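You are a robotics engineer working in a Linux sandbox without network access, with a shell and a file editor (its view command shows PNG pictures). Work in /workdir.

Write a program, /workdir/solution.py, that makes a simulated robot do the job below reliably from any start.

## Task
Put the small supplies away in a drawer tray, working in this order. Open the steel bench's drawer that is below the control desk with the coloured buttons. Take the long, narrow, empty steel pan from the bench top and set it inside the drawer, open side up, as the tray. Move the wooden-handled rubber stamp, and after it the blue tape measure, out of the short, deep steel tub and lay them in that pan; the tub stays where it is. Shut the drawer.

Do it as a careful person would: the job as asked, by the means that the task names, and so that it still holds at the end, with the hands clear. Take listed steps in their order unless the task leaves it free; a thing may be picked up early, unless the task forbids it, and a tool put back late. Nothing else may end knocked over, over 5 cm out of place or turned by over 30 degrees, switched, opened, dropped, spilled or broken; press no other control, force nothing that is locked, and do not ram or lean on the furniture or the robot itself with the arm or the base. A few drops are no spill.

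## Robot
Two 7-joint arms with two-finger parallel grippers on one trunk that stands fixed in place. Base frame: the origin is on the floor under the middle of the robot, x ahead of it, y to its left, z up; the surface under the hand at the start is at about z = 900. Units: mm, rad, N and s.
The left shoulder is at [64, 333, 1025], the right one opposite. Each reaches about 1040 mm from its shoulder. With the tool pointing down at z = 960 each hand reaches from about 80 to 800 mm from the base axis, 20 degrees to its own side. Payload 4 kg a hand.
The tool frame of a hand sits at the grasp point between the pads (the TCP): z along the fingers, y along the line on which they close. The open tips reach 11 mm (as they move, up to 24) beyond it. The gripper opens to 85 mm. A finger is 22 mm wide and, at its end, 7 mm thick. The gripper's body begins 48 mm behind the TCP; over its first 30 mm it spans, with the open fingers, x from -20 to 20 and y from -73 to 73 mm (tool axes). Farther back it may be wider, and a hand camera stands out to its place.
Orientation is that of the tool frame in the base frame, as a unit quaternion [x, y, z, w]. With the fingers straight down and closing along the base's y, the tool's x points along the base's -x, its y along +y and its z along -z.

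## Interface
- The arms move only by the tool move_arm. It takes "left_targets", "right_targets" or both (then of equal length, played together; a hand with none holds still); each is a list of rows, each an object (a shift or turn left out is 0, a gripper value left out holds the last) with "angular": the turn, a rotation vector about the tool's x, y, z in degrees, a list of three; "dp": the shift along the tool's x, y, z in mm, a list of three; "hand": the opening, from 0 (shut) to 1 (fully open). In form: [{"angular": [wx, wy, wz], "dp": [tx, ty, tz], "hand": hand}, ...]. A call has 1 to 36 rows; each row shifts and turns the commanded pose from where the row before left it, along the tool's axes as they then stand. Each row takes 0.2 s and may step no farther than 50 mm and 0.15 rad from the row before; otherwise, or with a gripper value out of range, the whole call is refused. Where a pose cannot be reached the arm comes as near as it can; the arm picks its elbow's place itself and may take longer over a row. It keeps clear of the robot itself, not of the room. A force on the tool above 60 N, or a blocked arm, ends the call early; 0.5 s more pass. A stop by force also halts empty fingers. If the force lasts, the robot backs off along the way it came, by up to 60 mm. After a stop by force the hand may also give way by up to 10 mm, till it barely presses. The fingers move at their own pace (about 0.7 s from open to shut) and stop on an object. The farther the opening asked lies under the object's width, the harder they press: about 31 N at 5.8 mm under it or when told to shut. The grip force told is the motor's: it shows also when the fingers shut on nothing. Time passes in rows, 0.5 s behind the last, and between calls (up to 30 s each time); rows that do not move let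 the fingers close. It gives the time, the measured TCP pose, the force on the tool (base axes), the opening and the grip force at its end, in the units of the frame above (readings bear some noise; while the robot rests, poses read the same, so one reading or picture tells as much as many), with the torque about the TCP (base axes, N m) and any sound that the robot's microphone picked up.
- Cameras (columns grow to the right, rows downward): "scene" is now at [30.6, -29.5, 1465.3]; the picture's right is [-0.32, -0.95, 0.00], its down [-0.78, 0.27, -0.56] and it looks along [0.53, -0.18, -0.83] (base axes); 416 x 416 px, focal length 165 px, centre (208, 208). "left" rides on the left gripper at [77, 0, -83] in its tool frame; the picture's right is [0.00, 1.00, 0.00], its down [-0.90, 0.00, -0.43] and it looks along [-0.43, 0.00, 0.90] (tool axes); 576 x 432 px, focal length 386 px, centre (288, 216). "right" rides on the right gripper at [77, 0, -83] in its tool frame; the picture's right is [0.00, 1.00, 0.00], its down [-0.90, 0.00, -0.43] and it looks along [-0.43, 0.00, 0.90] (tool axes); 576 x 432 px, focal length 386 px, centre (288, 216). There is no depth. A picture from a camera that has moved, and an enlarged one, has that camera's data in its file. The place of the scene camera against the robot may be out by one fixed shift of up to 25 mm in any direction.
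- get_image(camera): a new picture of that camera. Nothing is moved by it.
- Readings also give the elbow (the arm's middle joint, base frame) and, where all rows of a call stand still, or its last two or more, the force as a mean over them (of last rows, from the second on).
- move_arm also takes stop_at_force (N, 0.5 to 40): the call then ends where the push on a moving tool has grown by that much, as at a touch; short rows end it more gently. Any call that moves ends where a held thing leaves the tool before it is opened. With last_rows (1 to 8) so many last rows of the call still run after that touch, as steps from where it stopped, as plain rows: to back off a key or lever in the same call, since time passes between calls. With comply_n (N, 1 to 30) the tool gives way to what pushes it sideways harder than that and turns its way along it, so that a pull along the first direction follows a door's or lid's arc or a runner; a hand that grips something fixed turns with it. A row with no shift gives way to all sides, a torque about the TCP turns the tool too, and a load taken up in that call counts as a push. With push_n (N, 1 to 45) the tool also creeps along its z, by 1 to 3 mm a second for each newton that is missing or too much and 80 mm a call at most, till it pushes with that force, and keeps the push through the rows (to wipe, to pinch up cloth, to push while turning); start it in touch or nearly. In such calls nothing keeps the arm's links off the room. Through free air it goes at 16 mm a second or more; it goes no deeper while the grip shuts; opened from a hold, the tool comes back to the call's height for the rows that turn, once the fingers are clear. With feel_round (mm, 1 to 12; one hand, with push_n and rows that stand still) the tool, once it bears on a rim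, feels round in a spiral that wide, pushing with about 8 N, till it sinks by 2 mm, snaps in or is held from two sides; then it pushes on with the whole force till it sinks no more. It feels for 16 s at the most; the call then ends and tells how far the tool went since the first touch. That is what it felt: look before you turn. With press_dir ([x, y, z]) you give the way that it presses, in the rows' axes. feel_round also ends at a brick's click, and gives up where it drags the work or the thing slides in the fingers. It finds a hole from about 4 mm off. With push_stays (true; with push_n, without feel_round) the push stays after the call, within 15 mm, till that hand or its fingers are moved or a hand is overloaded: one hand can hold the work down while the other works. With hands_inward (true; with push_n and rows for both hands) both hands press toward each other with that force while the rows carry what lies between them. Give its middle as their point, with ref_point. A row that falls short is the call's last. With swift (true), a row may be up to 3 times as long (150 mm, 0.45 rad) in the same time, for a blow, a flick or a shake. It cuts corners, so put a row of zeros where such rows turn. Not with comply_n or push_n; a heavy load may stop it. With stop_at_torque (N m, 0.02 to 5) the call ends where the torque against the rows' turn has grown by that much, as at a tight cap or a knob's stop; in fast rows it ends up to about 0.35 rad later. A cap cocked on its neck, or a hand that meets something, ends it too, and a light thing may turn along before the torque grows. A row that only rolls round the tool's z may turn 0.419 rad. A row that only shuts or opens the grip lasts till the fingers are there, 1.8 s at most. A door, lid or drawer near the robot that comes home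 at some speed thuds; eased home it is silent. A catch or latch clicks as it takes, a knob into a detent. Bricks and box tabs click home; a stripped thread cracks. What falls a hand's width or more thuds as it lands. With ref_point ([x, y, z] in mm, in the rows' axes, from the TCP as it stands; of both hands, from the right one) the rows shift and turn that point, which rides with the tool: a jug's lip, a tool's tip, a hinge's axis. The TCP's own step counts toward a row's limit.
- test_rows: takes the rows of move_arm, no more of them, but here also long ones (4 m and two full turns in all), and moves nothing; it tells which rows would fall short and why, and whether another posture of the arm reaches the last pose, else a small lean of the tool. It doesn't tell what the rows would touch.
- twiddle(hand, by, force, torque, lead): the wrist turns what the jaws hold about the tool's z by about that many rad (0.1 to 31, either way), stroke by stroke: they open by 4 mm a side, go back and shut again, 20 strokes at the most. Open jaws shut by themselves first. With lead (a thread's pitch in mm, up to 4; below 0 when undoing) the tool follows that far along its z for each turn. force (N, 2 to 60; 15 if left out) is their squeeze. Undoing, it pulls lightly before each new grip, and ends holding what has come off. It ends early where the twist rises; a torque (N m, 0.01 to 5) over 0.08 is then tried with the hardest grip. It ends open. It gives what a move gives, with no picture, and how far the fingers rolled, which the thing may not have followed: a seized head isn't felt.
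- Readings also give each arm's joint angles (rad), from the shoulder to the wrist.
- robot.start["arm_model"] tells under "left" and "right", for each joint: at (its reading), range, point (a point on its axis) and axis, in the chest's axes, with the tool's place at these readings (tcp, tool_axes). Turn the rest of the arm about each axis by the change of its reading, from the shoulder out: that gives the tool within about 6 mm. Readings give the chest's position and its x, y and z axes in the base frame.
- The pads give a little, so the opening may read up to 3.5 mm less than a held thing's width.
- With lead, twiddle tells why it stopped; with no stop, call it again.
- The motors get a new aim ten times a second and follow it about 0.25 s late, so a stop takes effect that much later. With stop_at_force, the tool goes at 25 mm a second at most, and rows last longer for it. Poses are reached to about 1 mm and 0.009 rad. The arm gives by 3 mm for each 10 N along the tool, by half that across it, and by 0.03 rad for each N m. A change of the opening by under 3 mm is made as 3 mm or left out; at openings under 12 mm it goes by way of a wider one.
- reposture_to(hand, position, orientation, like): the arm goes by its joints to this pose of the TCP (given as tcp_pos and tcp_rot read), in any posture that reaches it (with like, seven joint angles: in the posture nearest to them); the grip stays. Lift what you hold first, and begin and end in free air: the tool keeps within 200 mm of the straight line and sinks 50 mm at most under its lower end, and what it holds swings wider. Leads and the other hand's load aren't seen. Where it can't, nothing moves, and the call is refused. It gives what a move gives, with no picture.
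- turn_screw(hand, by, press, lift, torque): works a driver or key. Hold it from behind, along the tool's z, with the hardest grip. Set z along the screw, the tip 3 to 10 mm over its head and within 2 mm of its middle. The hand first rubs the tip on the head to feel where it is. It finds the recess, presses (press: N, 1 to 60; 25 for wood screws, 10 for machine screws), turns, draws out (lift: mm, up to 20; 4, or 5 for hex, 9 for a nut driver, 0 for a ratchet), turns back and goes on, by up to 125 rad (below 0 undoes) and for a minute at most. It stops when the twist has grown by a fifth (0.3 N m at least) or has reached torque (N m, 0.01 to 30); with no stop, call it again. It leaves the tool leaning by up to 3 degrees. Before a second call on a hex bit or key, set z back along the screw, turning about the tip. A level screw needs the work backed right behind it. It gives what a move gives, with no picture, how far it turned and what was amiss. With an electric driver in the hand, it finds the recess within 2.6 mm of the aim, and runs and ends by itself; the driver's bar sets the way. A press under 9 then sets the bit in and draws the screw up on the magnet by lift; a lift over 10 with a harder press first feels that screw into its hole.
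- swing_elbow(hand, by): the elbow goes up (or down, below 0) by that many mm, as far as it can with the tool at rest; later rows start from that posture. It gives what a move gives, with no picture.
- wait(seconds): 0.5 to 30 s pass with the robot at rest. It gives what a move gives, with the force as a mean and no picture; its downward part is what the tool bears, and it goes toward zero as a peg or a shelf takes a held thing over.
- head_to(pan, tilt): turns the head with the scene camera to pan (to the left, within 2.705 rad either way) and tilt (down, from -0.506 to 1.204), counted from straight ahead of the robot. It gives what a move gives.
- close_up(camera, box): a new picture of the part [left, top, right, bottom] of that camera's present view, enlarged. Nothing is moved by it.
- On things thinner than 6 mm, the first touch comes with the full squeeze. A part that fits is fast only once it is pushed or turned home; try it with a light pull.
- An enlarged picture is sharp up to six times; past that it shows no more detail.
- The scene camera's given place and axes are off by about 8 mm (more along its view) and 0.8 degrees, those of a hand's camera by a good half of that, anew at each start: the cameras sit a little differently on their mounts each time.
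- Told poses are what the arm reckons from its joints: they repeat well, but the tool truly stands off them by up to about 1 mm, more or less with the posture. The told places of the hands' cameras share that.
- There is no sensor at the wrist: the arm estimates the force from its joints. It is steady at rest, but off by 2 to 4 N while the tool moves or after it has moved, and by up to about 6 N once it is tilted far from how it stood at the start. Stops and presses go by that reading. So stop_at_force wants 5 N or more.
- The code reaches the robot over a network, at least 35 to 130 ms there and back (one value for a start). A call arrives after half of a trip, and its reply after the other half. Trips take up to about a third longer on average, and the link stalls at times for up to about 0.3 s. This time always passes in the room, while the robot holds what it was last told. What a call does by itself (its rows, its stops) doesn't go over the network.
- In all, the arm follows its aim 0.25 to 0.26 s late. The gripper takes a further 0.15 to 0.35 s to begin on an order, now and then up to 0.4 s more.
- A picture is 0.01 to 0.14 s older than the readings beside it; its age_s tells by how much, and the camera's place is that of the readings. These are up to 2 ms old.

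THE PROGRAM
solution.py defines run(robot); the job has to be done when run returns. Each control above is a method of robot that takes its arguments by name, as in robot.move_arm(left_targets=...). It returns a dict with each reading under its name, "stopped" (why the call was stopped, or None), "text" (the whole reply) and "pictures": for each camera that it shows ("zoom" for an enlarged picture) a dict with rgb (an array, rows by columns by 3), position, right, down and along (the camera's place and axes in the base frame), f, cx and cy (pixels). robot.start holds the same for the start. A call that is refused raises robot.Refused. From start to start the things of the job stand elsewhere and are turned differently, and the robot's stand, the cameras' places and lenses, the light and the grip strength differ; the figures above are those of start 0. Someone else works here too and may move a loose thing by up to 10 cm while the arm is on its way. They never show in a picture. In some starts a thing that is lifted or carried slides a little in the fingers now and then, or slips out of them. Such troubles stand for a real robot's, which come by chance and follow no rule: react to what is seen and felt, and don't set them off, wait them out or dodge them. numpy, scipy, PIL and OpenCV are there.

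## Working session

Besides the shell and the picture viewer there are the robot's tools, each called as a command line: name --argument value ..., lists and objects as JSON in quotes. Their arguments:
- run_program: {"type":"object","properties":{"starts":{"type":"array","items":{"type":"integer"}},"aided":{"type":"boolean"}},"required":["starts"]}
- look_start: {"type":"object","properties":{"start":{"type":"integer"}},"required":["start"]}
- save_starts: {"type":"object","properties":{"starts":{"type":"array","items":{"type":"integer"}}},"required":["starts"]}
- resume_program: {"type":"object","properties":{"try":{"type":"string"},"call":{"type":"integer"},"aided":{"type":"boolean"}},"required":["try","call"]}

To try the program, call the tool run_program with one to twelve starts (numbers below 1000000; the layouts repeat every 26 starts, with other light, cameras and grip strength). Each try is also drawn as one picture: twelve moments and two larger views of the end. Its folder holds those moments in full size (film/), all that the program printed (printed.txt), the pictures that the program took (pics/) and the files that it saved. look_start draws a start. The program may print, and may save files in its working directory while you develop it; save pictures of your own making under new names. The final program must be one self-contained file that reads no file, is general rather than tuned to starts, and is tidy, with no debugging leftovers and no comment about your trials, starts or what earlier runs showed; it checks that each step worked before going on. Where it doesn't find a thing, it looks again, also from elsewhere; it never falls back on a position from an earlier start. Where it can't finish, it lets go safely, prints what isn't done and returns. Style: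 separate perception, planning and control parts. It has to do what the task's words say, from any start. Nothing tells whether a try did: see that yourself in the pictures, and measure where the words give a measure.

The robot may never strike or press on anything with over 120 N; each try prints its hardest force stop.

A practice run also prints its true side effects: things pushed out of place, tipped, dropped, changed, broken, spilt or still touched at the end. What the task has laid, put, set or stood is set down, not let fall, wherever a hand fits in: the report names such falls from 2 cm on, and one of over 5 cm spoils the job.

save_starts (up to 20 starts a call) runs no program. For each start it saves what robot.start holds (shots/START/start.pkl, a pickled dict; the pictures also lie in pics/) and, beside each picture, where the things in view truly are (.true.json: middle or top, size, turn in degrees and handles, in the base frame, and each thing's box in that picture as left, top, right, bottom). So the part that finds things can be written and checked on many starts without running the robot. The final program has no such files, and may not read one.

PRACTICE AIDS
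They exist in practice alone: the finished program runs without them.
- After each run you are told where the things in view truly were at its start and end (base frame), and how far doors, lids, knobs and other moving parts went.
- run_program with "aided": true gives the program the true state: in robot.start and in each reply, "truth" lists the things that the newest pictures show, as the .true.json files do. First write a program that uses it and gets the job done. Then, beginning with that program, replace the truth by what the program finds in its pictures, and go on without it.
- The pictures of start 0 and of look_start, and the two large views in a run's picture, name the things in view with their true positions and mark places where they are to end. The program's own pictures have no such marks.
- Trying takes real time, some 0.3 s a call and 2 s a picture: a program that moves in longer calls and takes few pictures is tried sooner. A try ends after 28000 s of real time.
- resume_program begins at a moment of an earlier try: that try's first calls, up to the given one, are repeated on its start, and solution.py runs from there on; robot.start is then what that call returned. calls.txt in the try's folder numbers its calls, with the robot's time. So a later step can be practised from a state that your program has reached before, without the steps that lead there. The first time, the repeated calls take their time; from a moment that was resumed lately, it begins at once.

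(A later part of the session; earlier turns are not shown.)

```bash
cd /workdir && wc -l dev/p*.py && cat build.sh && cat dev/p0_common.py && cat dev/p1_perception.py
```

```text
  236 dev/p0_common.py
  431 dev/p1_perception.py
  613 dev/p2_planning.py
  102 dev/p3_control.py
  394 dev/p4_job.py
   11 dev/post.py
 1787 total
#!/bin/bash
cd /workdir; cat dev/p0_common.py dev/p1_perception.py dev/p2_planning.py dev/p3_control.py dev/p4_job.py > dev/final.py
if [ "$1" = final ]; then cp dev/final.py solution.py; else cat dev/final.py dev/dbg.py > solution.py; fi
python3 -c "import ast;ast.parse(open('/workdir/solution.py').read())" && wc -l solution.py
"""Stow the stamp and the tape measure in a steel pan inside the bench's drawer.

Parts: shapes and frames, perception (pictures to poses), planning (poses to arm paths),
control (paths to robot calls) and the job, which strings them together and checks each step.
Lengths are in mm, angles in rad, and a pose is a 4 x 4 matrix in the base frame.
"""
from dataclasses import dataclass, field
from functools import cache, cached_property
from itertools import product

import cv2
import numpy as np
from scipy.ndimage import map_coordinates
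from scipy.optimize import least_squares
from scipy.sparse.csgraph import dijkstra
from scipy.spatial.transform import Rotation

# ======================================================================================
# Shapes and frames
# ======================================================================================

SIDES = ('left', 'right')
X, Y, UP = np.eye(3)

# The bench's frame lies on the floor under the middle of the shut drawer's handle:
# x runs along the bench to the left, y out of it (the way the drawer opens), z up.
BENCH_Z, BENCH_UNDERSIDE, BENCH_EDGE = 900.0, 860.0, -25.0
BENCH_RIGHT_END, BENCH_MIDDLE = -555.0, (-40.0, -170.0, BENCH_Z)
BAR_Z, BAR_THICKNESS = 790.0, 12.0
FRONT_OUTSIDE, FRONT_INSIDE, FRONT_HALF_WIDTH, FRONT_TOP = -43.0, -64.0, 273.0, 856.0
DRAWER_FLOOR, DRAWER_HALF_WIDTH, DRAWER_TRAVEL = 735.0, 235.0, 380.0
DRAWER = 'drawer'

# Bounds (x, x, y, y, z, z) of what stands at the back of the bench, and the rolls of tape in the drawer.
DESK = (-150.0, 370.0, -900.0, -485.0, 900.0, 1100.0)
CASE = (-525.0, -185.0, -750.0, -362.0, 900.0, 1070.0)
CASE_FLAPS = (-560.0, -160.0, -750.0, -320.0, 1070.0, 1225.0)
ROLL_RADIUS, ROLL_CORE, ROLL_HEIGHTS = 57.0, 38.0, (25.0, 48.0)

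# The robot's own body: the slab that carries the arms, and the hand camera on its tool.
SLAB = (-90.0, 160.0, -475.0, 475.0, 670.0, 745.0)
CAMERA_PLACE = np.array([77.0, 0.0, -83.0])
CAMERA_AXES = np.array([[0.0, 1.0, 0.0], [-0.90283, 0.0, -0.43], [-0.43, 0.0, 0.90283]])
WIDEST = 85.0


class Trouble(Exception):
    """A step did not work out."""


@dataclass(frozen=True)
class Vessel:
    """A flanged steel pan; its frame lies under the middle of its floor, x along its length."""
    name: str
    length: float
    width: float
    height: float
    corner: float = 35.0
    flange: float = 14.5
    floor_inset: float = 26.0
    floor_thickness: float = 4.0

    def inset(self, points):
        """How far these points of its frame lie inside the rim's outer edge, seen from above."""
        over = np.abs(points[..., :2]) - [self.length / 2 - self.corner, self.width / 2 - self.corner]
        return self.corner - np.linalg.norm(np.maximum(over, 0), axis=-1) - np.minimum(over.max(axis=-1), 0)

    def bottom(self, frame):
        return to_base(frame, self.ring(self.floor_inset, 0))[:, 2].min()

    def ring(self, inset, z):
        """A closed line round the vessel, that far inside the rim's outer edge."""
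        angles = np.radians(np.arange(4)[:, None] * 90 + np.linspace(0, 90, 7))
        hubs = np.array([[1, 1], [-1, 1], [-1, -1], [1, -1]]) * [self.length / 2 - self.corner,
                                                                 self.width / 2 - self.corner]
        line = hubs[:, None] + (self.corner - inset) * np.stack([np.cos(angles), np.sin(angles)], -1)
        line = line.reshape(-1, 2)
        return np.column_stack([np.vstack([line, line[:1]]), np.full(len(line) + 1, z)])


PAN = Vessel('pan', 265.0, 162.0, 65.0)
TUB = Vessel('tub', 200.0, 176.0, 80.0)


def unit(vector):
    vector = np.asarray(vector, float)
    return vector / np.linalg.norm(vector)


def pose(rot=np.eye(3), place=(0, 0, 0)):
    result = np.eye(4)
    result[:3, :3], result[:3, 3] = rot, place
    return result


def turn(axis, angle):
    return Rotation.from_rotvec(np.asarray(axis, float) * angle).as_matrix()


def upright(x, y, z, yaw=0.0):
    return pose(turn(UP, yaw), (x, y, z))


def yaw_of(frame):
    return np.arctan2(frame[1, 0], frame[0, 0])


def tool_axes(pointing, closing):
    """Axes of a tool whose fingers point and close along these directions."""
    pointing = unit(pointing)
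    closing = unit(closing - pointing * np.dot(closing, pointing))
    return np.column_stack([np.cross(closing, pointing), closing, pointing])


def shifted(frame, vector):
    return pose(frame[:3, :3], frame[:3, 3] + vector)


def backed(frame, distance):
    return shifted(frame, -distance * frame[:3, 2])


def to_base(frame, points):
    return np.asarray(points) @ frame[:3, :3].T + frame[:3, 3]


def to_local(frame, points):
    return (np.asarray(points) - frame[:3, 3]) @ frame[:3, :3]


def gap(first, second):
    """Distance and angle between two poses."""
    angle = Rotation.from_matrix(first[:3, :3].T @ second[:3, :3]).magnitude()
    return np.linalg.norm(first[:3, 3] - second[:3, 3]), angle


def between(firsts, seconds, step, angle_step):
    """Poses along straight moves (steps x moves x 4 x 4), without their beginnings."""
    shift = seconds[:, :3, 3] - firsts[:, :3, 3]
    spin = Rotation.from_matrix(firsts[:, :3, :3].transpose(0, 2, 1) @ seconds[:, :3, :3]).as_rotvec()
    count = max(np.linalg.norm(shift, axis=1).max() / step, np.linalg.norm(spin, axis=1).max() / angle_step)
    shares = np.linspace(0, 1, int(count) + 2)[1:, None, None]
    result = np.tile(np.eye(4), (len(shares), len(firsts), 1, 1))
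    turns = Rotation.from_rotvec((shares * spin).reshape(-1, 3)).as_matrix()
    result[..., :3, :3] = firsts[:, :3, :3] @ turns.reshape(len(shares), -1, 3, 3)
    result[..., :3, 3] = firsts[:, :3, 3] + shares * shift
    return result


def resample(line, spacing):
    """Evenly spaced points on a polyline, and its direction at each."""
    line = np.asarray(line, float)
    run = np.concatenate([[0], np.cumsum(np.linalg.norm(np.diff(line, axis=0), axis=1))])
    marks = np.linspace(0, run[-1], max(int(round(run[-1] / spacing)), 1) + 1)
    points = np.column_stack([np.interp(marks, run, column) for column in line.T])
    steps = np.diff(points, axis=0)
    return (points[1:] + points[:-1]) / 2, steps / np.linalg.norm(steps, axis=1, keepdims=True)


def box_corners(x0, x1, y0, y1, z0, z1):
    return np.array(list(product((x0, x1), (y0, y1), (z0, z1))), float)


def fingertip(opening):
    """How far the fingertips reach beyond the TCP at this opening."""
    return 24 - 13 * (opening / WIDEST) ** 2


@dataclass(frozen=True, eq=False)
class Pinch:
    """A way to grip: the best spot, the line of closing, the width there, and how far (x, y, z) the spot may be off."""
    spot: np.ndarray
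    closing: np.ndarray
    width: float
    slack: tuple = (0, 0, 0)
    cost: float = 0.0


@dataclass(frozen=True, eq=False)
class Supply:
    """A small thing, made of convex parts; standing, its frame lies under its middle, x along its length.

    Each part has the main colour (BODY), the second colour (TRIM) or none that can be relied on (LABEL).
    `rests` are the turns in which it can stay on a level surface.
    """
    name: str
    colours: tuple
    parts: tuple
    rests: tuple
    pinches: tuple

    @cached_property
    def corners(self):
        return np.vstack([corners for corners, _ in self.parts])

    def resting(self, rot, x, y, z):
        """Its pose with this turn and its middle over x, y when it bears on the level z."""
        turned = self.corners @ rot.T
        middle = (turned.min(axis=0) + turned.max(axis=0)) / 2
        return pose(rot, (x - middle[0], y - middle[1], z - turned[:, 2].min()))

    def middle(self, frame):
        return to_base(frame, (self.corners.min(axis=0) + self.corners.max(axis=0)) / 2)

    def bottom(self, frame):
        return to_base(frame, self.corners)[:, 2].min()


def lathed(*profile, count=12):
    """Corners of a body turned about z, from (radius, z) pairs."""
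    angles = np.linspace(0, 2 * np.pi, count, endpoint=False)
    return np.array([(radius * np.cos(a), radius * np.sin(a), z) for radius, z in profile for a in angles])


def tape_disc(radius, y0, y1):
    return lathed((radius, y0), (radius, y1))[:, [0, 2, 1]] + 33 * UP


BODY, TRIM, LABEL = 1, 2, 3
STAMP = Supply('stamp', ('wood',), (
    (box_corners(-31, 31, -15.5, 15.5, 0, 19), BODY), (lathed((8.5, 19), (6.5, 34)), BODY),
    (lathed((6.5, 34), (11, 50), (15.3, 60), (15.8, 65), (13, 71), (5, 77)), BODY),
    (box_corners(-26, 26, 15.4, 15.6, 0, 14), LABEL), (box_corners(-26, 26, -15.6, -15.4, 0, 14), LABEL)),
    (np.eye(3), turn(X, np.pi / 2), turn(X, -np.pi / 2), turn(Y, 1.87), turn(Y, -1.87)),
    (*(Pinch(64 * UP, turn(UP, heading) @ turn(Y, lean) @ X, 31.0, cost=1.5 * abs(lean))
       for heading, lean in product(np.arange(6) * np.pi / 6, (0, -0.25, 0.25, -0.45, 0.45))),
     Pinch(10 * UP, X, 62.0, (0, 10, 5)), Pinch(10 * UP, Y, 32.0, (20, 0, 5))))
TAPE = Supply('tape measure', ('dark', 'blue'), (
    (np.vstack([tape_disc(33, -14, 14), box_corners(-35, 34, -14, 14, 0, 24)]), BODY),
    (tape_disc(26.5, 14, 16.3), TRIM), (tape_disc(26.5, -16.3, -14), TRIM),
    (tape_disc(21, 16.3, 16.5), LABEL), (tape_disc(21, -16.5, -16.3), LABEL),
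    (box_corners(-8.5, 8.5, -7, 7, 32, 35) @ turn(Y, 0.72).T + 33 * UP, TRIM)),
    (np.eye(3), turn(X, np.pi / 2), turn(X, -np.pi / 2)),
    (Pinch(35 * UP, Y, 32.5, (18, 0, 25)),
     *(Pinch(33 * UP, turn(Y, angle + off) @ X, width + 20 * abs(off), (11, 24, 12), 4 * abs(off))
       for (angle, width), off in product(((0, 70.0), (np.pi / 2, 66.0)), (0, -0.25, 0.25)))))


# ======================================================================================
# Perception
# ======================================================================================

# Hue (degrees), its spread, least saturation and least value.
COLOURS = {'wood': (28, 16, 0.40, 0.24), 'blue': (220, 20, 0.42, 0.22), 'red': (355, 16, 0.45, 0.35),
           'yellow': (50, 11, 0.55, 0.45), 'green': (140, 28, 0.42, 0.28)}


class Picture:
    """A picture with its camera's pose; `opening` is that of the fingers that show in it, if any."""

    def __init__(self, shot, place=None, axes=None, tool=None, opening=None):
        self.rgb = np.ascontiguousarray(shot['rgb'])
        self.place = np.array(shot['position'], float) if place is None else place
        self.axes = np.array([shot['right'], shot['down'], shot['along']], float) if axes is None else axes
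        self.focal = shot['f']
        self.centre = np.array([shot['cx'], shot['cy']]) - 0.5
        self.size = np.array(self.rgb.shape[1::-1])
        self.clear = np.ones(self.rgb.shape[:2], np.uint8)
        self.colours = {}
        if tool is not None:
            for side, part in product((-1, 1), finger_parts(opening)):
                self.paint(self.clear, to_base(tool, part * [1, side, 1]), 0)

    def project(self, points):
        seen = (np.asarray(points) - self.place) @ self.axes.T
        return self.centre + self.focal * seen[..., :2] / np.maximum(seen[..., 2:], 1.0)

    def on_level(self, pixels, z):
        """Where the rays through these pixels meet the height z; very far off if they do not."""
        flat = (np.asarray(pixels, float) - self.centre) / self.focal
        rays = flat @ self.axes[:2] + self.axes[2]
        return self.place + rays * ((z - self.place[2]) / np.minimum(rays[..., 2:], -1e-3))

    def sample(self, image, points):
        """Values of an image of this picture at these points, and whether each point is in view."""
        pixels = np.round(self.project(points)).astype(int)
        inside = np.all((pixels >= 0) & (pixels < self.size), axis=-1)
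        column, row = np.moveaxis(np.clip(pixels, 0, self.size - 1), -1, 0)
        return image[row, column], inside & (self.clear[row, column] > 0)

    def shows(self, points):
        return self.sample(self.clear, points)[1]

    def paint(self, image, corners, value):
        """Fills the convex hull of these points into an image of this picture."""
        hull = cv2.convexHull(np.clip(self.project(corners) * 8, -1e5, 1e5).astype(np.int32))
        cv2.fillConvexPoly(image, hull, value, shift=3)

    @cached_property
    def slope(self):
        grey = cv2.GaussianBlur(self.rgb.astype(np.float32).mean(axis=2), (0, 0), 1.1)
        return np.stack([cv2.Sobel(grey, -1, 1, 0), cv2.Sobel(grey, -1, 0, 1)], -1) / 8

    @cached_property
    def edges(self):
        """Pixels of thin edges, their directions and how sure each is."""
        strength = np.linalg.norm(self.slope, axis=-1)
        grain = max(np.percentile(strength, 20), 0.3)
        scaled = np.round(self.slope * 64).astype(np.int16)
        thin = cv2.Canny(scaled[..., 0], scaled[..., 1], 64 * 2.5 * grain, 64 * 5 * grain, L2gradient=True)
        row, column = np.nonzero((thin > 0) & (self.clear > 0))
        across = self.slope[row, column] / strength[row, column, None]
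        before, after = (map_coordinates(strength, [row + way * across[:, 1], column + way * across[:, 0]],
                                         order=1, mode='nearest') for way in (-1, 1))
        bulge = np.maximum(2 * strength[row, column] - before - after, 1e-3)
        pixels = np.column_stack([column, row]) + across * np.clip((after - before) / (2 * bulge), -0.5, 0.5)[:, None]
        sureness = np.clip(bulge / (0.8 * grain), 0, 1) / np.abs(across).max(axis=1)
        return pixels, across[:, ::-1] * [1, -1], sureness

    @cached_property
    def hsv(self):
        """Hue (degrees), saturation and value, balanced on the grey steel and floor in view."""
        rgb = cv2.GaussianBlur(self.rgb.astype(np.float32), (0, 0), 0.7)
        top, bottom = rgb.max(axis=2), rgb.min(axis=2)
        grey = (top > 110) & (top < 245) & (top - bottom < 0.17 * top)
        if grey.sum() > 2000:
            cast = np.median(rgb[grey] / rgb[grey].mean(axis=1, keepdims=True), axis=0)
            rgb = rgb / cast
        return cv2.cvtColor((rgb / 255).astype(np.float32), cv2.COLOR_RGB2HSV)

    def colour(self, name):
        """How well each pixel has the named colour, from 0 to 1."""
        if name not in self.colours:
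            hues, saturations, values = np.moveaxis(self.hsv, -1, 0)
            if name == 'dark':
                self.colours[name] = np.maximum(ramp(0.38 - values, 0.2), self.colour('blue'))
            else:
                hue, spread, saturation, value = COLOURS[name]
                off = np.abs((hues - hue + 180) % 360 - 180)
                self.colours[name] = (ramp(spread - off, 10) * ramp(saturations - saturation, 0.16)
< truncated lines 343-397 >
...xis=0) / 2.5, 1) / 0.6
        error = least_squares(lambda e: np.append(trust * ((pixels_for(e) - found) * normals).sum(axis=1), e / spread),
                              error, loss='soft_l1', x_scale=spread).x
    pixels_for(error)
    return camera.place, camera.axes


# ---- The control desk

BUTTON_Z = 975.0
DESK_BUTTONS = {'green': (295.0, -545.0), 'red': (226.0, -545.0), 'blue': (157.0, -545.0), 'yellow': (-90.0, -528.0)}


def blobs(picture, colour, smallest, largest):
    """Middles of the patches of a colour, in pixels and at the buttons' height, whose width lies in this range."""
    _, _, stats, middles = cv2.connectedComponentsWithStats((picture.colour(colour) > 0.4).astype(np.uint8))
    found = []
    for area, pixel in sorted(zip(stats[1:, cv2.CC_STAT_AREA], middles[1:]), key=lambda item: -item[0]):
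        spot = picture.on_level(pixel, BUTTON_Z)
        distance = np.linalg.norm(spot - picture.place)
        if distance < 2500 and smallest < np.sqrt(area) * distance / picture.focal < largest:
            found.append((pixel, spot))
    return found


def find_desk(picture):
    """The bench's frame, roughly, from the desk's row of coloured buttons; None if the row is not there."""
    spots = {colour: [spot[:2] for _, spot in blobs(picture, colour, 6, 110)] for colour in DESK_BUTTONS}
    model = {colour: np.append(place, 0) for colour, place in DESK_BUTTONS.items()}
    best, least = None, 22.0
    if not spots['red'] or not spots['blue']:
        return None
    for green, yellow in product(spots['green'], spots['yellow']):
        row, model_row = green - yellow, model['green'] - model['yellow']
        scale = np.linalg.norm(row) / np.linalg.norm(model_row)
        frame = upright(*(green + yellow) / 2, 0, np.arctan2(row[1], row[0]) - np.arctan2(model_row[1], model_row[0]))
        middle = (model['green'] + model['yellow']) / 2
        miss = max(np.linalg.norm(spots[colour] - to_base(frame, scale * (model[colour] - middle))[:2], axis=1).min()
                   for colour in ('red', 'blue'))
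        if abs(scale - 1) < 0.18 and miss < least:
            best, least = frame @ pose(place=-middle), miss
    return best


# ---- Flat outlines: the bench, its handle and the rims of the pans

@dataclass
class Sighting:
    frame: np.ndarray
    score: float


def harmonics(directions):
    """Features whose dot product is 1 for lines of like direction, whichever way they run."""
    angle = np.arctan2(directions[:, 1], directions[:, 0])
    return np.column_stack([np.cos(2 * angle), np.sin(2 * angle), np.cos(4 * angle), np.sin(4 * angle)]) / np.sqrt(2)


def splat(cells, features, size):
    """Adds the features into a square grid at these fractional cells."""
    grid = np.zeros((size * size, features.shape[1]))
    low = np.floor(cells).astype(int)
    for step in product((0, 1), repeat=2):
        cell = low + step
        inside = np.all((cell >= 0) & (cell < size), axis=1)
        share = np.prod(1 - np.abs(cells - cell), axis=1)
        np.add.at(grid, cell[inside] @ [1, size], (features * share[:, None])[inside])
    return grid.reshape(size, size, -1).astype(np.float32)


def edge_map(pictures, centre, z, half, cell):
    """The pictures' edges laid on the level z round the centre; a clear edge has the strength 1."""
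    total = 0
    for picture in pictures:
        pixels, directions, sureness = picture.edges
        spots = picture.on_level(pixels, z)[:, :2]
        steps = picture.on_level(pixels + directions, z)[:, :2] - spots
        lengths = np.minimum(np.linalg.norm(steps, axis=1), 8) / cell
        grid = splat((spots - centre) / cell + half, harmonics(steps) * (sureness * lengths)[:, None], 2 * half + 1)
        grid = cv2.GaussianBlur(grid, (0, 0), 1.2) * 3.2
        total = total + grid / np.maximum(np.linalg.norm(grid, axis=-1, keepdims=True), 1)
    return total / len(pictures)


def search_outline(pictures, outline, guess, reach, yaws, cell, allowed=None):
    """The best level pose of an outline (level polylines) near a guess, scored by its share that lies on edges."""
    levels = {}
    for line in outline:
        levels.setdefault(line[0][2], []).append(np.hstack(resample(line, cell)))
    levels = {z: np.vstack(parts) for z, parts in levels.items()}
    steps, scores = int(np.ceil(reach / cell)), 0
    for z, marks in levels.items():
        half = int(np.linalg.norm(marks[:, :2], axis=1).max() / cell) + 2
        edges = edge_map(pictures, guess[:2, 3], guess[2, 3] + z, half + steps, cell)
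        stencils = (splat((marks[:, :3] @ rot.T)[:, :2] / cell + half, harmonics(marks[:, 3:] @ rot.T), 2 * half + 1)
                    for rot in (turn(UP, yaw_of(guess) + yaw) for yaw in yaws))
        scores = scores + np.array([cv2.matchTemplate(edges, stencil, cv2.TM_CCORR) for stencil in stencils])
    if allowed is not None:
        rows, columns = np.mgrid[-steps:steps + 1, -steps:steps + 1] * cell
        scores = scores * allowed(guess[:3, 3] + np.stack([columns, rows, 0 * rows], -1))
    peak = np.array(np.unravel_index(scores.argmax(), scores.shape))
    exact = peak.astype(float)
    for axis, step in enumerate(np.eye(3, dtype=int)):
        if 0 < peak[axis] < scores.shape[axis] - 1:
            before, after = scores[tuple(peak - step)], scores[tuple(peak + step)]
            exact[axis] += (after - before) / (2 * max(2 * scores.max() - before - after, 1e-6))
    place = guess[:3, 3] + cell * np.array([exact[2] - steps, exact[1] - steps, 0])
    frame = upright(*place, yaw_of(guess) + np.interp(exact[0], np.arange(len(yaws)), yaws))
    points = to_base(frame, np.vstack(list(levels.values()))[:, :3])
    in_view = np.mean([picture.shows(points).sum() for picture in pictures])
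    return Sighting(frame, scores.max() / max(in_view, 0.3 * len(points)))


def find_outline(pictures, outline, guess, reach, swing, allowed=None):
    """Searches coarsely within reach and swing of the guess, then finely."""
    size = max(np.linalg.norm(np.array(line)[:, :2], axis=1).max() for line in outline)
    yaws = np.linspace(-swing, swing, 2 * int(np.ceil(swing * size / 6)) + 1)
    rough = search_outline(pictures, outline, guess, reach, yaws, 3.0, allowed)
    return search_outline(pictures, outline, rough.frame, 6, np.linspace(-7, 7, 11) / size, 1.2)


def rim_outline(vessel):
    return [vessel.ring(0, vessel.height - 2), vessel.ring(vessel.flange, vessel.height - 1)]


def handle_outline():
    outer = [(-96, -38), (-96, -8), (-92, 1), (-82, 6), (82, 6), (92, 1), (96, -8), (96, -38)]
    inner = [(-84, -38), (-84, -10), (-80, -6), (80, -6), (84, -10), (84, -38)]
    return [[(x, y, BAR_Z) for x, y in line] for line in (outer, inner)]


def bench_outline():
    return handle_outline() + [[(-300, BENCH_EDGE, BENCH_Z), (300, BENCH_EDGE, BENCH_Z)]]


def roll_outline(height):
    return [lathed((radius, height), count=36)[[*range(36), 0]] for radius in (ROLL_RADIUS - 0.5, ROLL_CORE)]


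# ---- The stamp and the tape measure

class Patch:
    """The part of a picture round one spot, on which a supply's likeness can be scored quickly."""
    SIZE, MM_PER_PIXEL = 150, 1.1

    def __init__(self, picture, supply, spot):
        zoom = max((spot - picture.place) @ picture.axes[2], 60) / picture.focal / self.MM_PER_PIXEL
        self.picture, self.supply, self.zoom = picture, supply, zoom
        self.offset = self.SIZE / 2 - zoom * picture.project(spot)
        warp, size = np.column_stack([zoom * np.eye(2), self.offset]), (self.SIZE, self.SIZE)
        self.colours = [cv2.warpAffine(picture.colour(name).astype(np.float32), warp, size) for name in supply.colours]
        self.clear = cv2.warpAffine(picture.clear, warp, size, flags=cv2.INTER_NEAREST) > 0
        light = cv2.warpAffine(np.log(picture.rgb + np.float32(25)), warp, size, borderMode=cv2.BORDER_REPLICATE)
        light = cv2.GaussianBlur(light, (0, 0), 0.9)
        across, along = (cv2.Sobel(light, -1, *way) / 8 for way in ((1, 0), (0, 1)))
        strength = (across ** 2 + along ** 2).mean(axis=2) + 0.02 ** 2
        self.edginess = [(a * b).mean(axis=2) / strength * self.clear
                         for a, b in ((across, across), (2 * across, along), (along, along))]
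        self.ends = np.cumsum([len(corners) for corners, _ in supply.parts])
        self.middles = np.array([corners.mean(axis=0) for corners, _ in supply.parts])

    def labels(self, frame):
        """The supply's parts as they would show in this pose."""
        pixels = self.picture.project(to_base(frame, self.supply.corners)) * self.zoom + self.offset
        pixels = np.split(np.clip(pixels * 8, -1e5, 1e5).astype(np.int32), self.ends[:-1])
        eye = to_local(frame, self.picture.place)
        behind = np.einsum('ij,ij->i', self.middles - self.middles[0], eye - self.middles) < 0
        order = [*np.nonzero(behind)[0][::-1], *np.nonzero(~behind)[0]]
        image = np.zeros((self.SIZE, self.SIZE), np.uint8)
        for index in order:
            cv2.fillConvexPoly(image, cv2.convexHull(pixels[index]), self.supply.parts[index][1], shift=3)
        return image

    def likeness(self, frame):
        """How well the supply's colours and outline in this pose match the picture, and its share in view."""
        labels = self.labels(frame)
        usable, scores = self.clear & (labels != LABEL), []
        for colour, shape in zip(self.colours, (labels > 0, labels == TRIM)):
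            near = cv2.dilate(shape.view(np.uint8), np.ones((9, 9), np.uint8)) > 0
            inside, around = (colour[mask & usable] for mask in (shape, near & ~shape))
            scores.append(inside.sum() / (inside.size + 20) - around.sum() / (around.size + 20))
        outline = cv2.GaussianBlur((labels > 0).astype(np.float32), (5, 5), 0.8)
        across, along = cv2.Sobel(outline, -1, 1, 0), cv2.Sobel(outline, -1, 0, 1)
        weights = (across * across, across * along, along * along)
        on_edges = sum(map(np.vdot, weights, self.edginess)) / ((weights[0] + weights[2])[self.clear].sum() + 200)
        return (np.mean(scores) + on_edges) / 2, np.count_nonzero(self.clear & (labels > 0)) / max(np.count_nonzero(labels), 900)


def likeness(patches, frame):
    scores, shares = np.array([patch.likeness(frame) for patch in patches]).T
    return scores @ shares / max(shares.sum(), 0.6)


def climb(score, start, steps, halvings):
    """Pattern search for the greatest score."""
    best, value, steps = np.array(start, float), score(start), np.diag(steps).astype(float)
    for _ in range(halvings):
        for _ in range(8):
            before = value
            for step in np.vstack([steps, -steps]):
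                if (tried := score(best + step)) > value:
                    best, value = best + step, tried
            if value == before:
                break
        steps /= 2
    return best, value


def rough_poses(pictures, supply, spots):
    """Likely resting poses of a supply over these spots of its possible supports, best first."""
    def evidence(colour, points):
        values, seen = np.array([picture.sample(picture.colour(colour), points) for picture in pictures]).swapaxes(0, 1)
        return np.where(seen.any(axis=0), np.where(seen, values, 1).min(axis=0), 0)

    probes = np.array(list(product((-20, 0, 20), (-20, 0, 20), (12, 30, 60))))
    promise = evidence(supply.colours[-1], spots[:, None] + probes).max(axis=1)
    spots, found = spots[promise > 0.25], []
    solid = [corners for corners, kind in supply.parts if kind == BODY]
    core = np.vstack([0.6 * corners[::max(len(corners) // 8, 1)] + 0.4 * corners.mean(axis=0) for corners in solid])
    trim = [corners[::2] for corners, kind in supply.parts if kind == TRIM]
    for rest, yaw in product(supply.rests, np.arange(16) * np.pi / 8) if len(spots) else ():
        frame = supply.resting(turn(UP, yaw) @ rest, 0, 0, 0)
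        shape = to_base(frame, supply.corners)
        outward = lathed((1, 0))
        fence = shape[(shape @ outward.T).argmax(axis=0)] + 14 * outward
        score = (evidence(supply.colours[0], spots[:, None] + to_base(frame, core)).mean(axis=1)
                 - 0.7 * evidence(supply.colours[0], spots[:, None] + fence).mean(axis=1))
        for corners in trim:
            score += 0.6 * evidence(supply.colours[1], spots[:, None] + to_base(frame, corners)).mean(axis=1)
        found += [(score[i], rest, yaw, spots[i]) for i in np.argsort(-score)[:40]]
    chosen = []
    for item in sorted(found, key=lambda item: -item[0]):
        near = [other for other in chosen if np.linalg.norm(item[3] - other[3]) < 35]
        if len(near) < 7 and not any(other[1] is item[1] and np.cos(item[2] - other[2]) > 0.8 for other in near):
            chosen.append(item)
        if len(chosen) == 24:
            break
    return [item[1:] for item in chosen]


def settle(patches, supply, rot, spot, steps, halvings):
    """Shifts and turns a resting supply on its level till it fits the patches best."""
    def frame_for(values):
        return supply.resting(turn(UP, values[2]) @ rot, spot[0] + values[0], spot[1] + values[1], spot[2])

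    values, score = climb(lambda values: likeness(patches, frame_for(values)), np.zeros(3), steps, halvings)
    return Sighting(frame_for(values), score)


def find_supply(pictures, supply, spots):
    """The best pose of a supply over these spots; it may lean where two or more pictures show that it does."""
    fits = []
    for rest, yaw, spot in rough_poses(pictures, supply, spots):
        patches = [Patch(picture, supply, spot + 30 * UP) for picture in pictures]
        fits.append((settle(patches, supply, turn(UP, yaw) @ rest, spot, (4, 4, 0.2), 2), patches))
    if not fits:
        return Sighting(np.eye(4), 0.0)
    fits = sorted(fits, key=lambda fit: -fit[0].score)[:3]
    best = max((follow_supply(pictures, supply, fit.frame) for fit, _ in fits), key=lambda fit: fit.score)
    if len(pictures) > 1:
        free = max((loosen(patches, supply, fit.frame) for fit, patches in fits), key=lambda fit: fit.score)
        if free.score > best.score + 0.07:
            return free
    return best


def follow_supply(pictures, supply, frame):
    """Refits a supply close to where it was, keeping its height and lean."""
    middle = supply.middle(frame)
    corners = to_base(frame, supply.corners)
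    spot = np.append((corners.min(axis=0) + corners.max(axis=0))[:2] / 2, corners[:, 2].min())
    return settle([Patch(picture, supply, middle) for picture in pictures], supply, frame[:3, :3], spot, (2, 2, 0.1), 3)


def loosen(patches, supply, frame):
    """Refits a supply with all six freedoms."""
    pivot = pose(place=supply.middle(frame))

    def frame_for(values):
        return pivot @ pose(turn(values[3:], 1), values[:3]) @ np.linalg.inv(pivot) @ frame

    values, score = climb(lambda values: likeness(patches, frame_for(values)), np.zeros(6), (4, 4, 8, 0.3, 0.3, 0.3), 4)
    return Sighting(frame_for(values), score)
```

```bash
cd /workdir && sed -n 92,160p dev/p1_perception.py
```

```text
                hue, spread, saturation, value = COLOURS[name]
                off = np.abs((hues - hue + 180) % 360 - 180)
                self.colours[name] = (ramp(spread - off, 10) * ramp(saturations - saturation, 0.16)
                                      * ramp(values - value, 0.12))
        return self.colours[name]


def ramp(excess, width):
    return np.clip(0.5 + excess / width, 0, 1)


def finger_parts(opening):
    """Convex pieces that cover one finger in the tool frame, a little oversize."""
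    inner, tip = opening / 2 - 1.5, fingertip(opening)
    return (box_corners(-12.5, 12.5, inner, inner + 15, tip - 45, tip + 1),
            box_corners(-21, 21, inner - 4, inner + 38, tip - 62, tip - 34))


# ---- The hand cameras' mounts

# Edges of a fully open finger pad in the tool frame, with the number of points to use on each.
PAD_EDGES = (((-10.94, 42.32, 4.07), (-10.67, 42.18, -14.92), 12), ((6.93, 42.21, 10.01), (-6.02, 42.06, 9.74), 8),
             ((10.92, 43.70, 5.07), (11.13, 43.57, -24.75), 16), ((10.90, 48.79, 4.00), (11.03, 48.70, -24.96), 16),
             ((10.73, 44.53, -26.78), (10.55, 48.38, -26.66), 5), ((9.39, 43.58, 8.71), (8.98, 48.01, 9.50), 6))


def find_mount(shots, opening):
    """The place and axes of a hand camera in its tool frame, from the open fingers in its pictures."""
    points, tangents = [], []
    for side, (first, last, count) in product((-1, 1), PAD_EDGES):
        line = (np.linspace(first, last, count) + Y * (opening - WIDEST) / 2) * [1, side, 1]
        points.append(line)
        tangents.append(np.tile(unit(line[-1] - line[0]), (count, 1)))
    points, tangents = np.vstack(points), np.vstack(tangents)
    views = [Picture(shot, CAMERA_PLACE, CAMERA_AXES) for shot in shots]
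    camera = views[0]
    normals = (camera.project(points + tangents) - camera.project(points))[:, ::-1] * [1, -1]
    normals /= np.linalg.norm(normals, axis=1, keepdims=True)

    def contrast(pixels):
        across = (sum(map_coordinates(view.slope[..., i], [pixels[..., 1], pixels[..., 0]], order=1) * normals[:, i]
                      for i in (0, 1)) for view in views)
        return np.mean([np.abs(values) for values in across], axis=0)

    def pixels_for(error):
        camera.place, camera.axes = CAMERA_PLACE + error[:3], turn(error[3:], 1).T @ CAMERA_AXES
        return camera.project(points)

    shifts = np.array(list(product(np.arange(-13, 13.1, 0.8), np.arange(-10, 10.1, 0.8), np.arange(-18, 18.1, 1.0))))
    best = np.sqrt(contrast(camera.project(points - shifts[:, None]))).mean(axis=1).argmax()
    error, spread = np.concatenate([shifts[best], np.zeros(3)]), np.array([4, 3, 5, 0.006, 0.006, 0.006])
    for reach in (3.5, 3.0, 2.5, 2.5):
        offsets = np.arange(-reach, reach + 0.01, 0.25)[:, None, None]
        strength = contrast(pixels_for(error) + offsets * normals)
        strength -= strength.min(axis=0)
        weights = (strength / (strength.max(axis=0) + 1e-6)) ** 6 + 1e-9
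        found = pixels_for(error) + normals * (weights[..., None] * offsets).sum(axis=0) / weights.sum(axis=0)[:, None]
        trust = np.minimum(strength.max(axis=0) / 2.5, 1) / 0.6
        error = least_squares(lambda e: np.append(trust * ((pixels_for(e) - found) * normals).sum(axis=1), e / spread),
                              error, loss='soft_l1', x_scale=spread).x
    pixels_for(error)
    return camera.place, camera.axes


# ---- The control desk

BUTTON_Z = 975.0
DESK_BUTTONS = {'green': (295.0, -545.0), 'red': (226.0, -545.0), 'blue': (157.0, -545.0), 'yellow': (-90.0, -528.0)}
```

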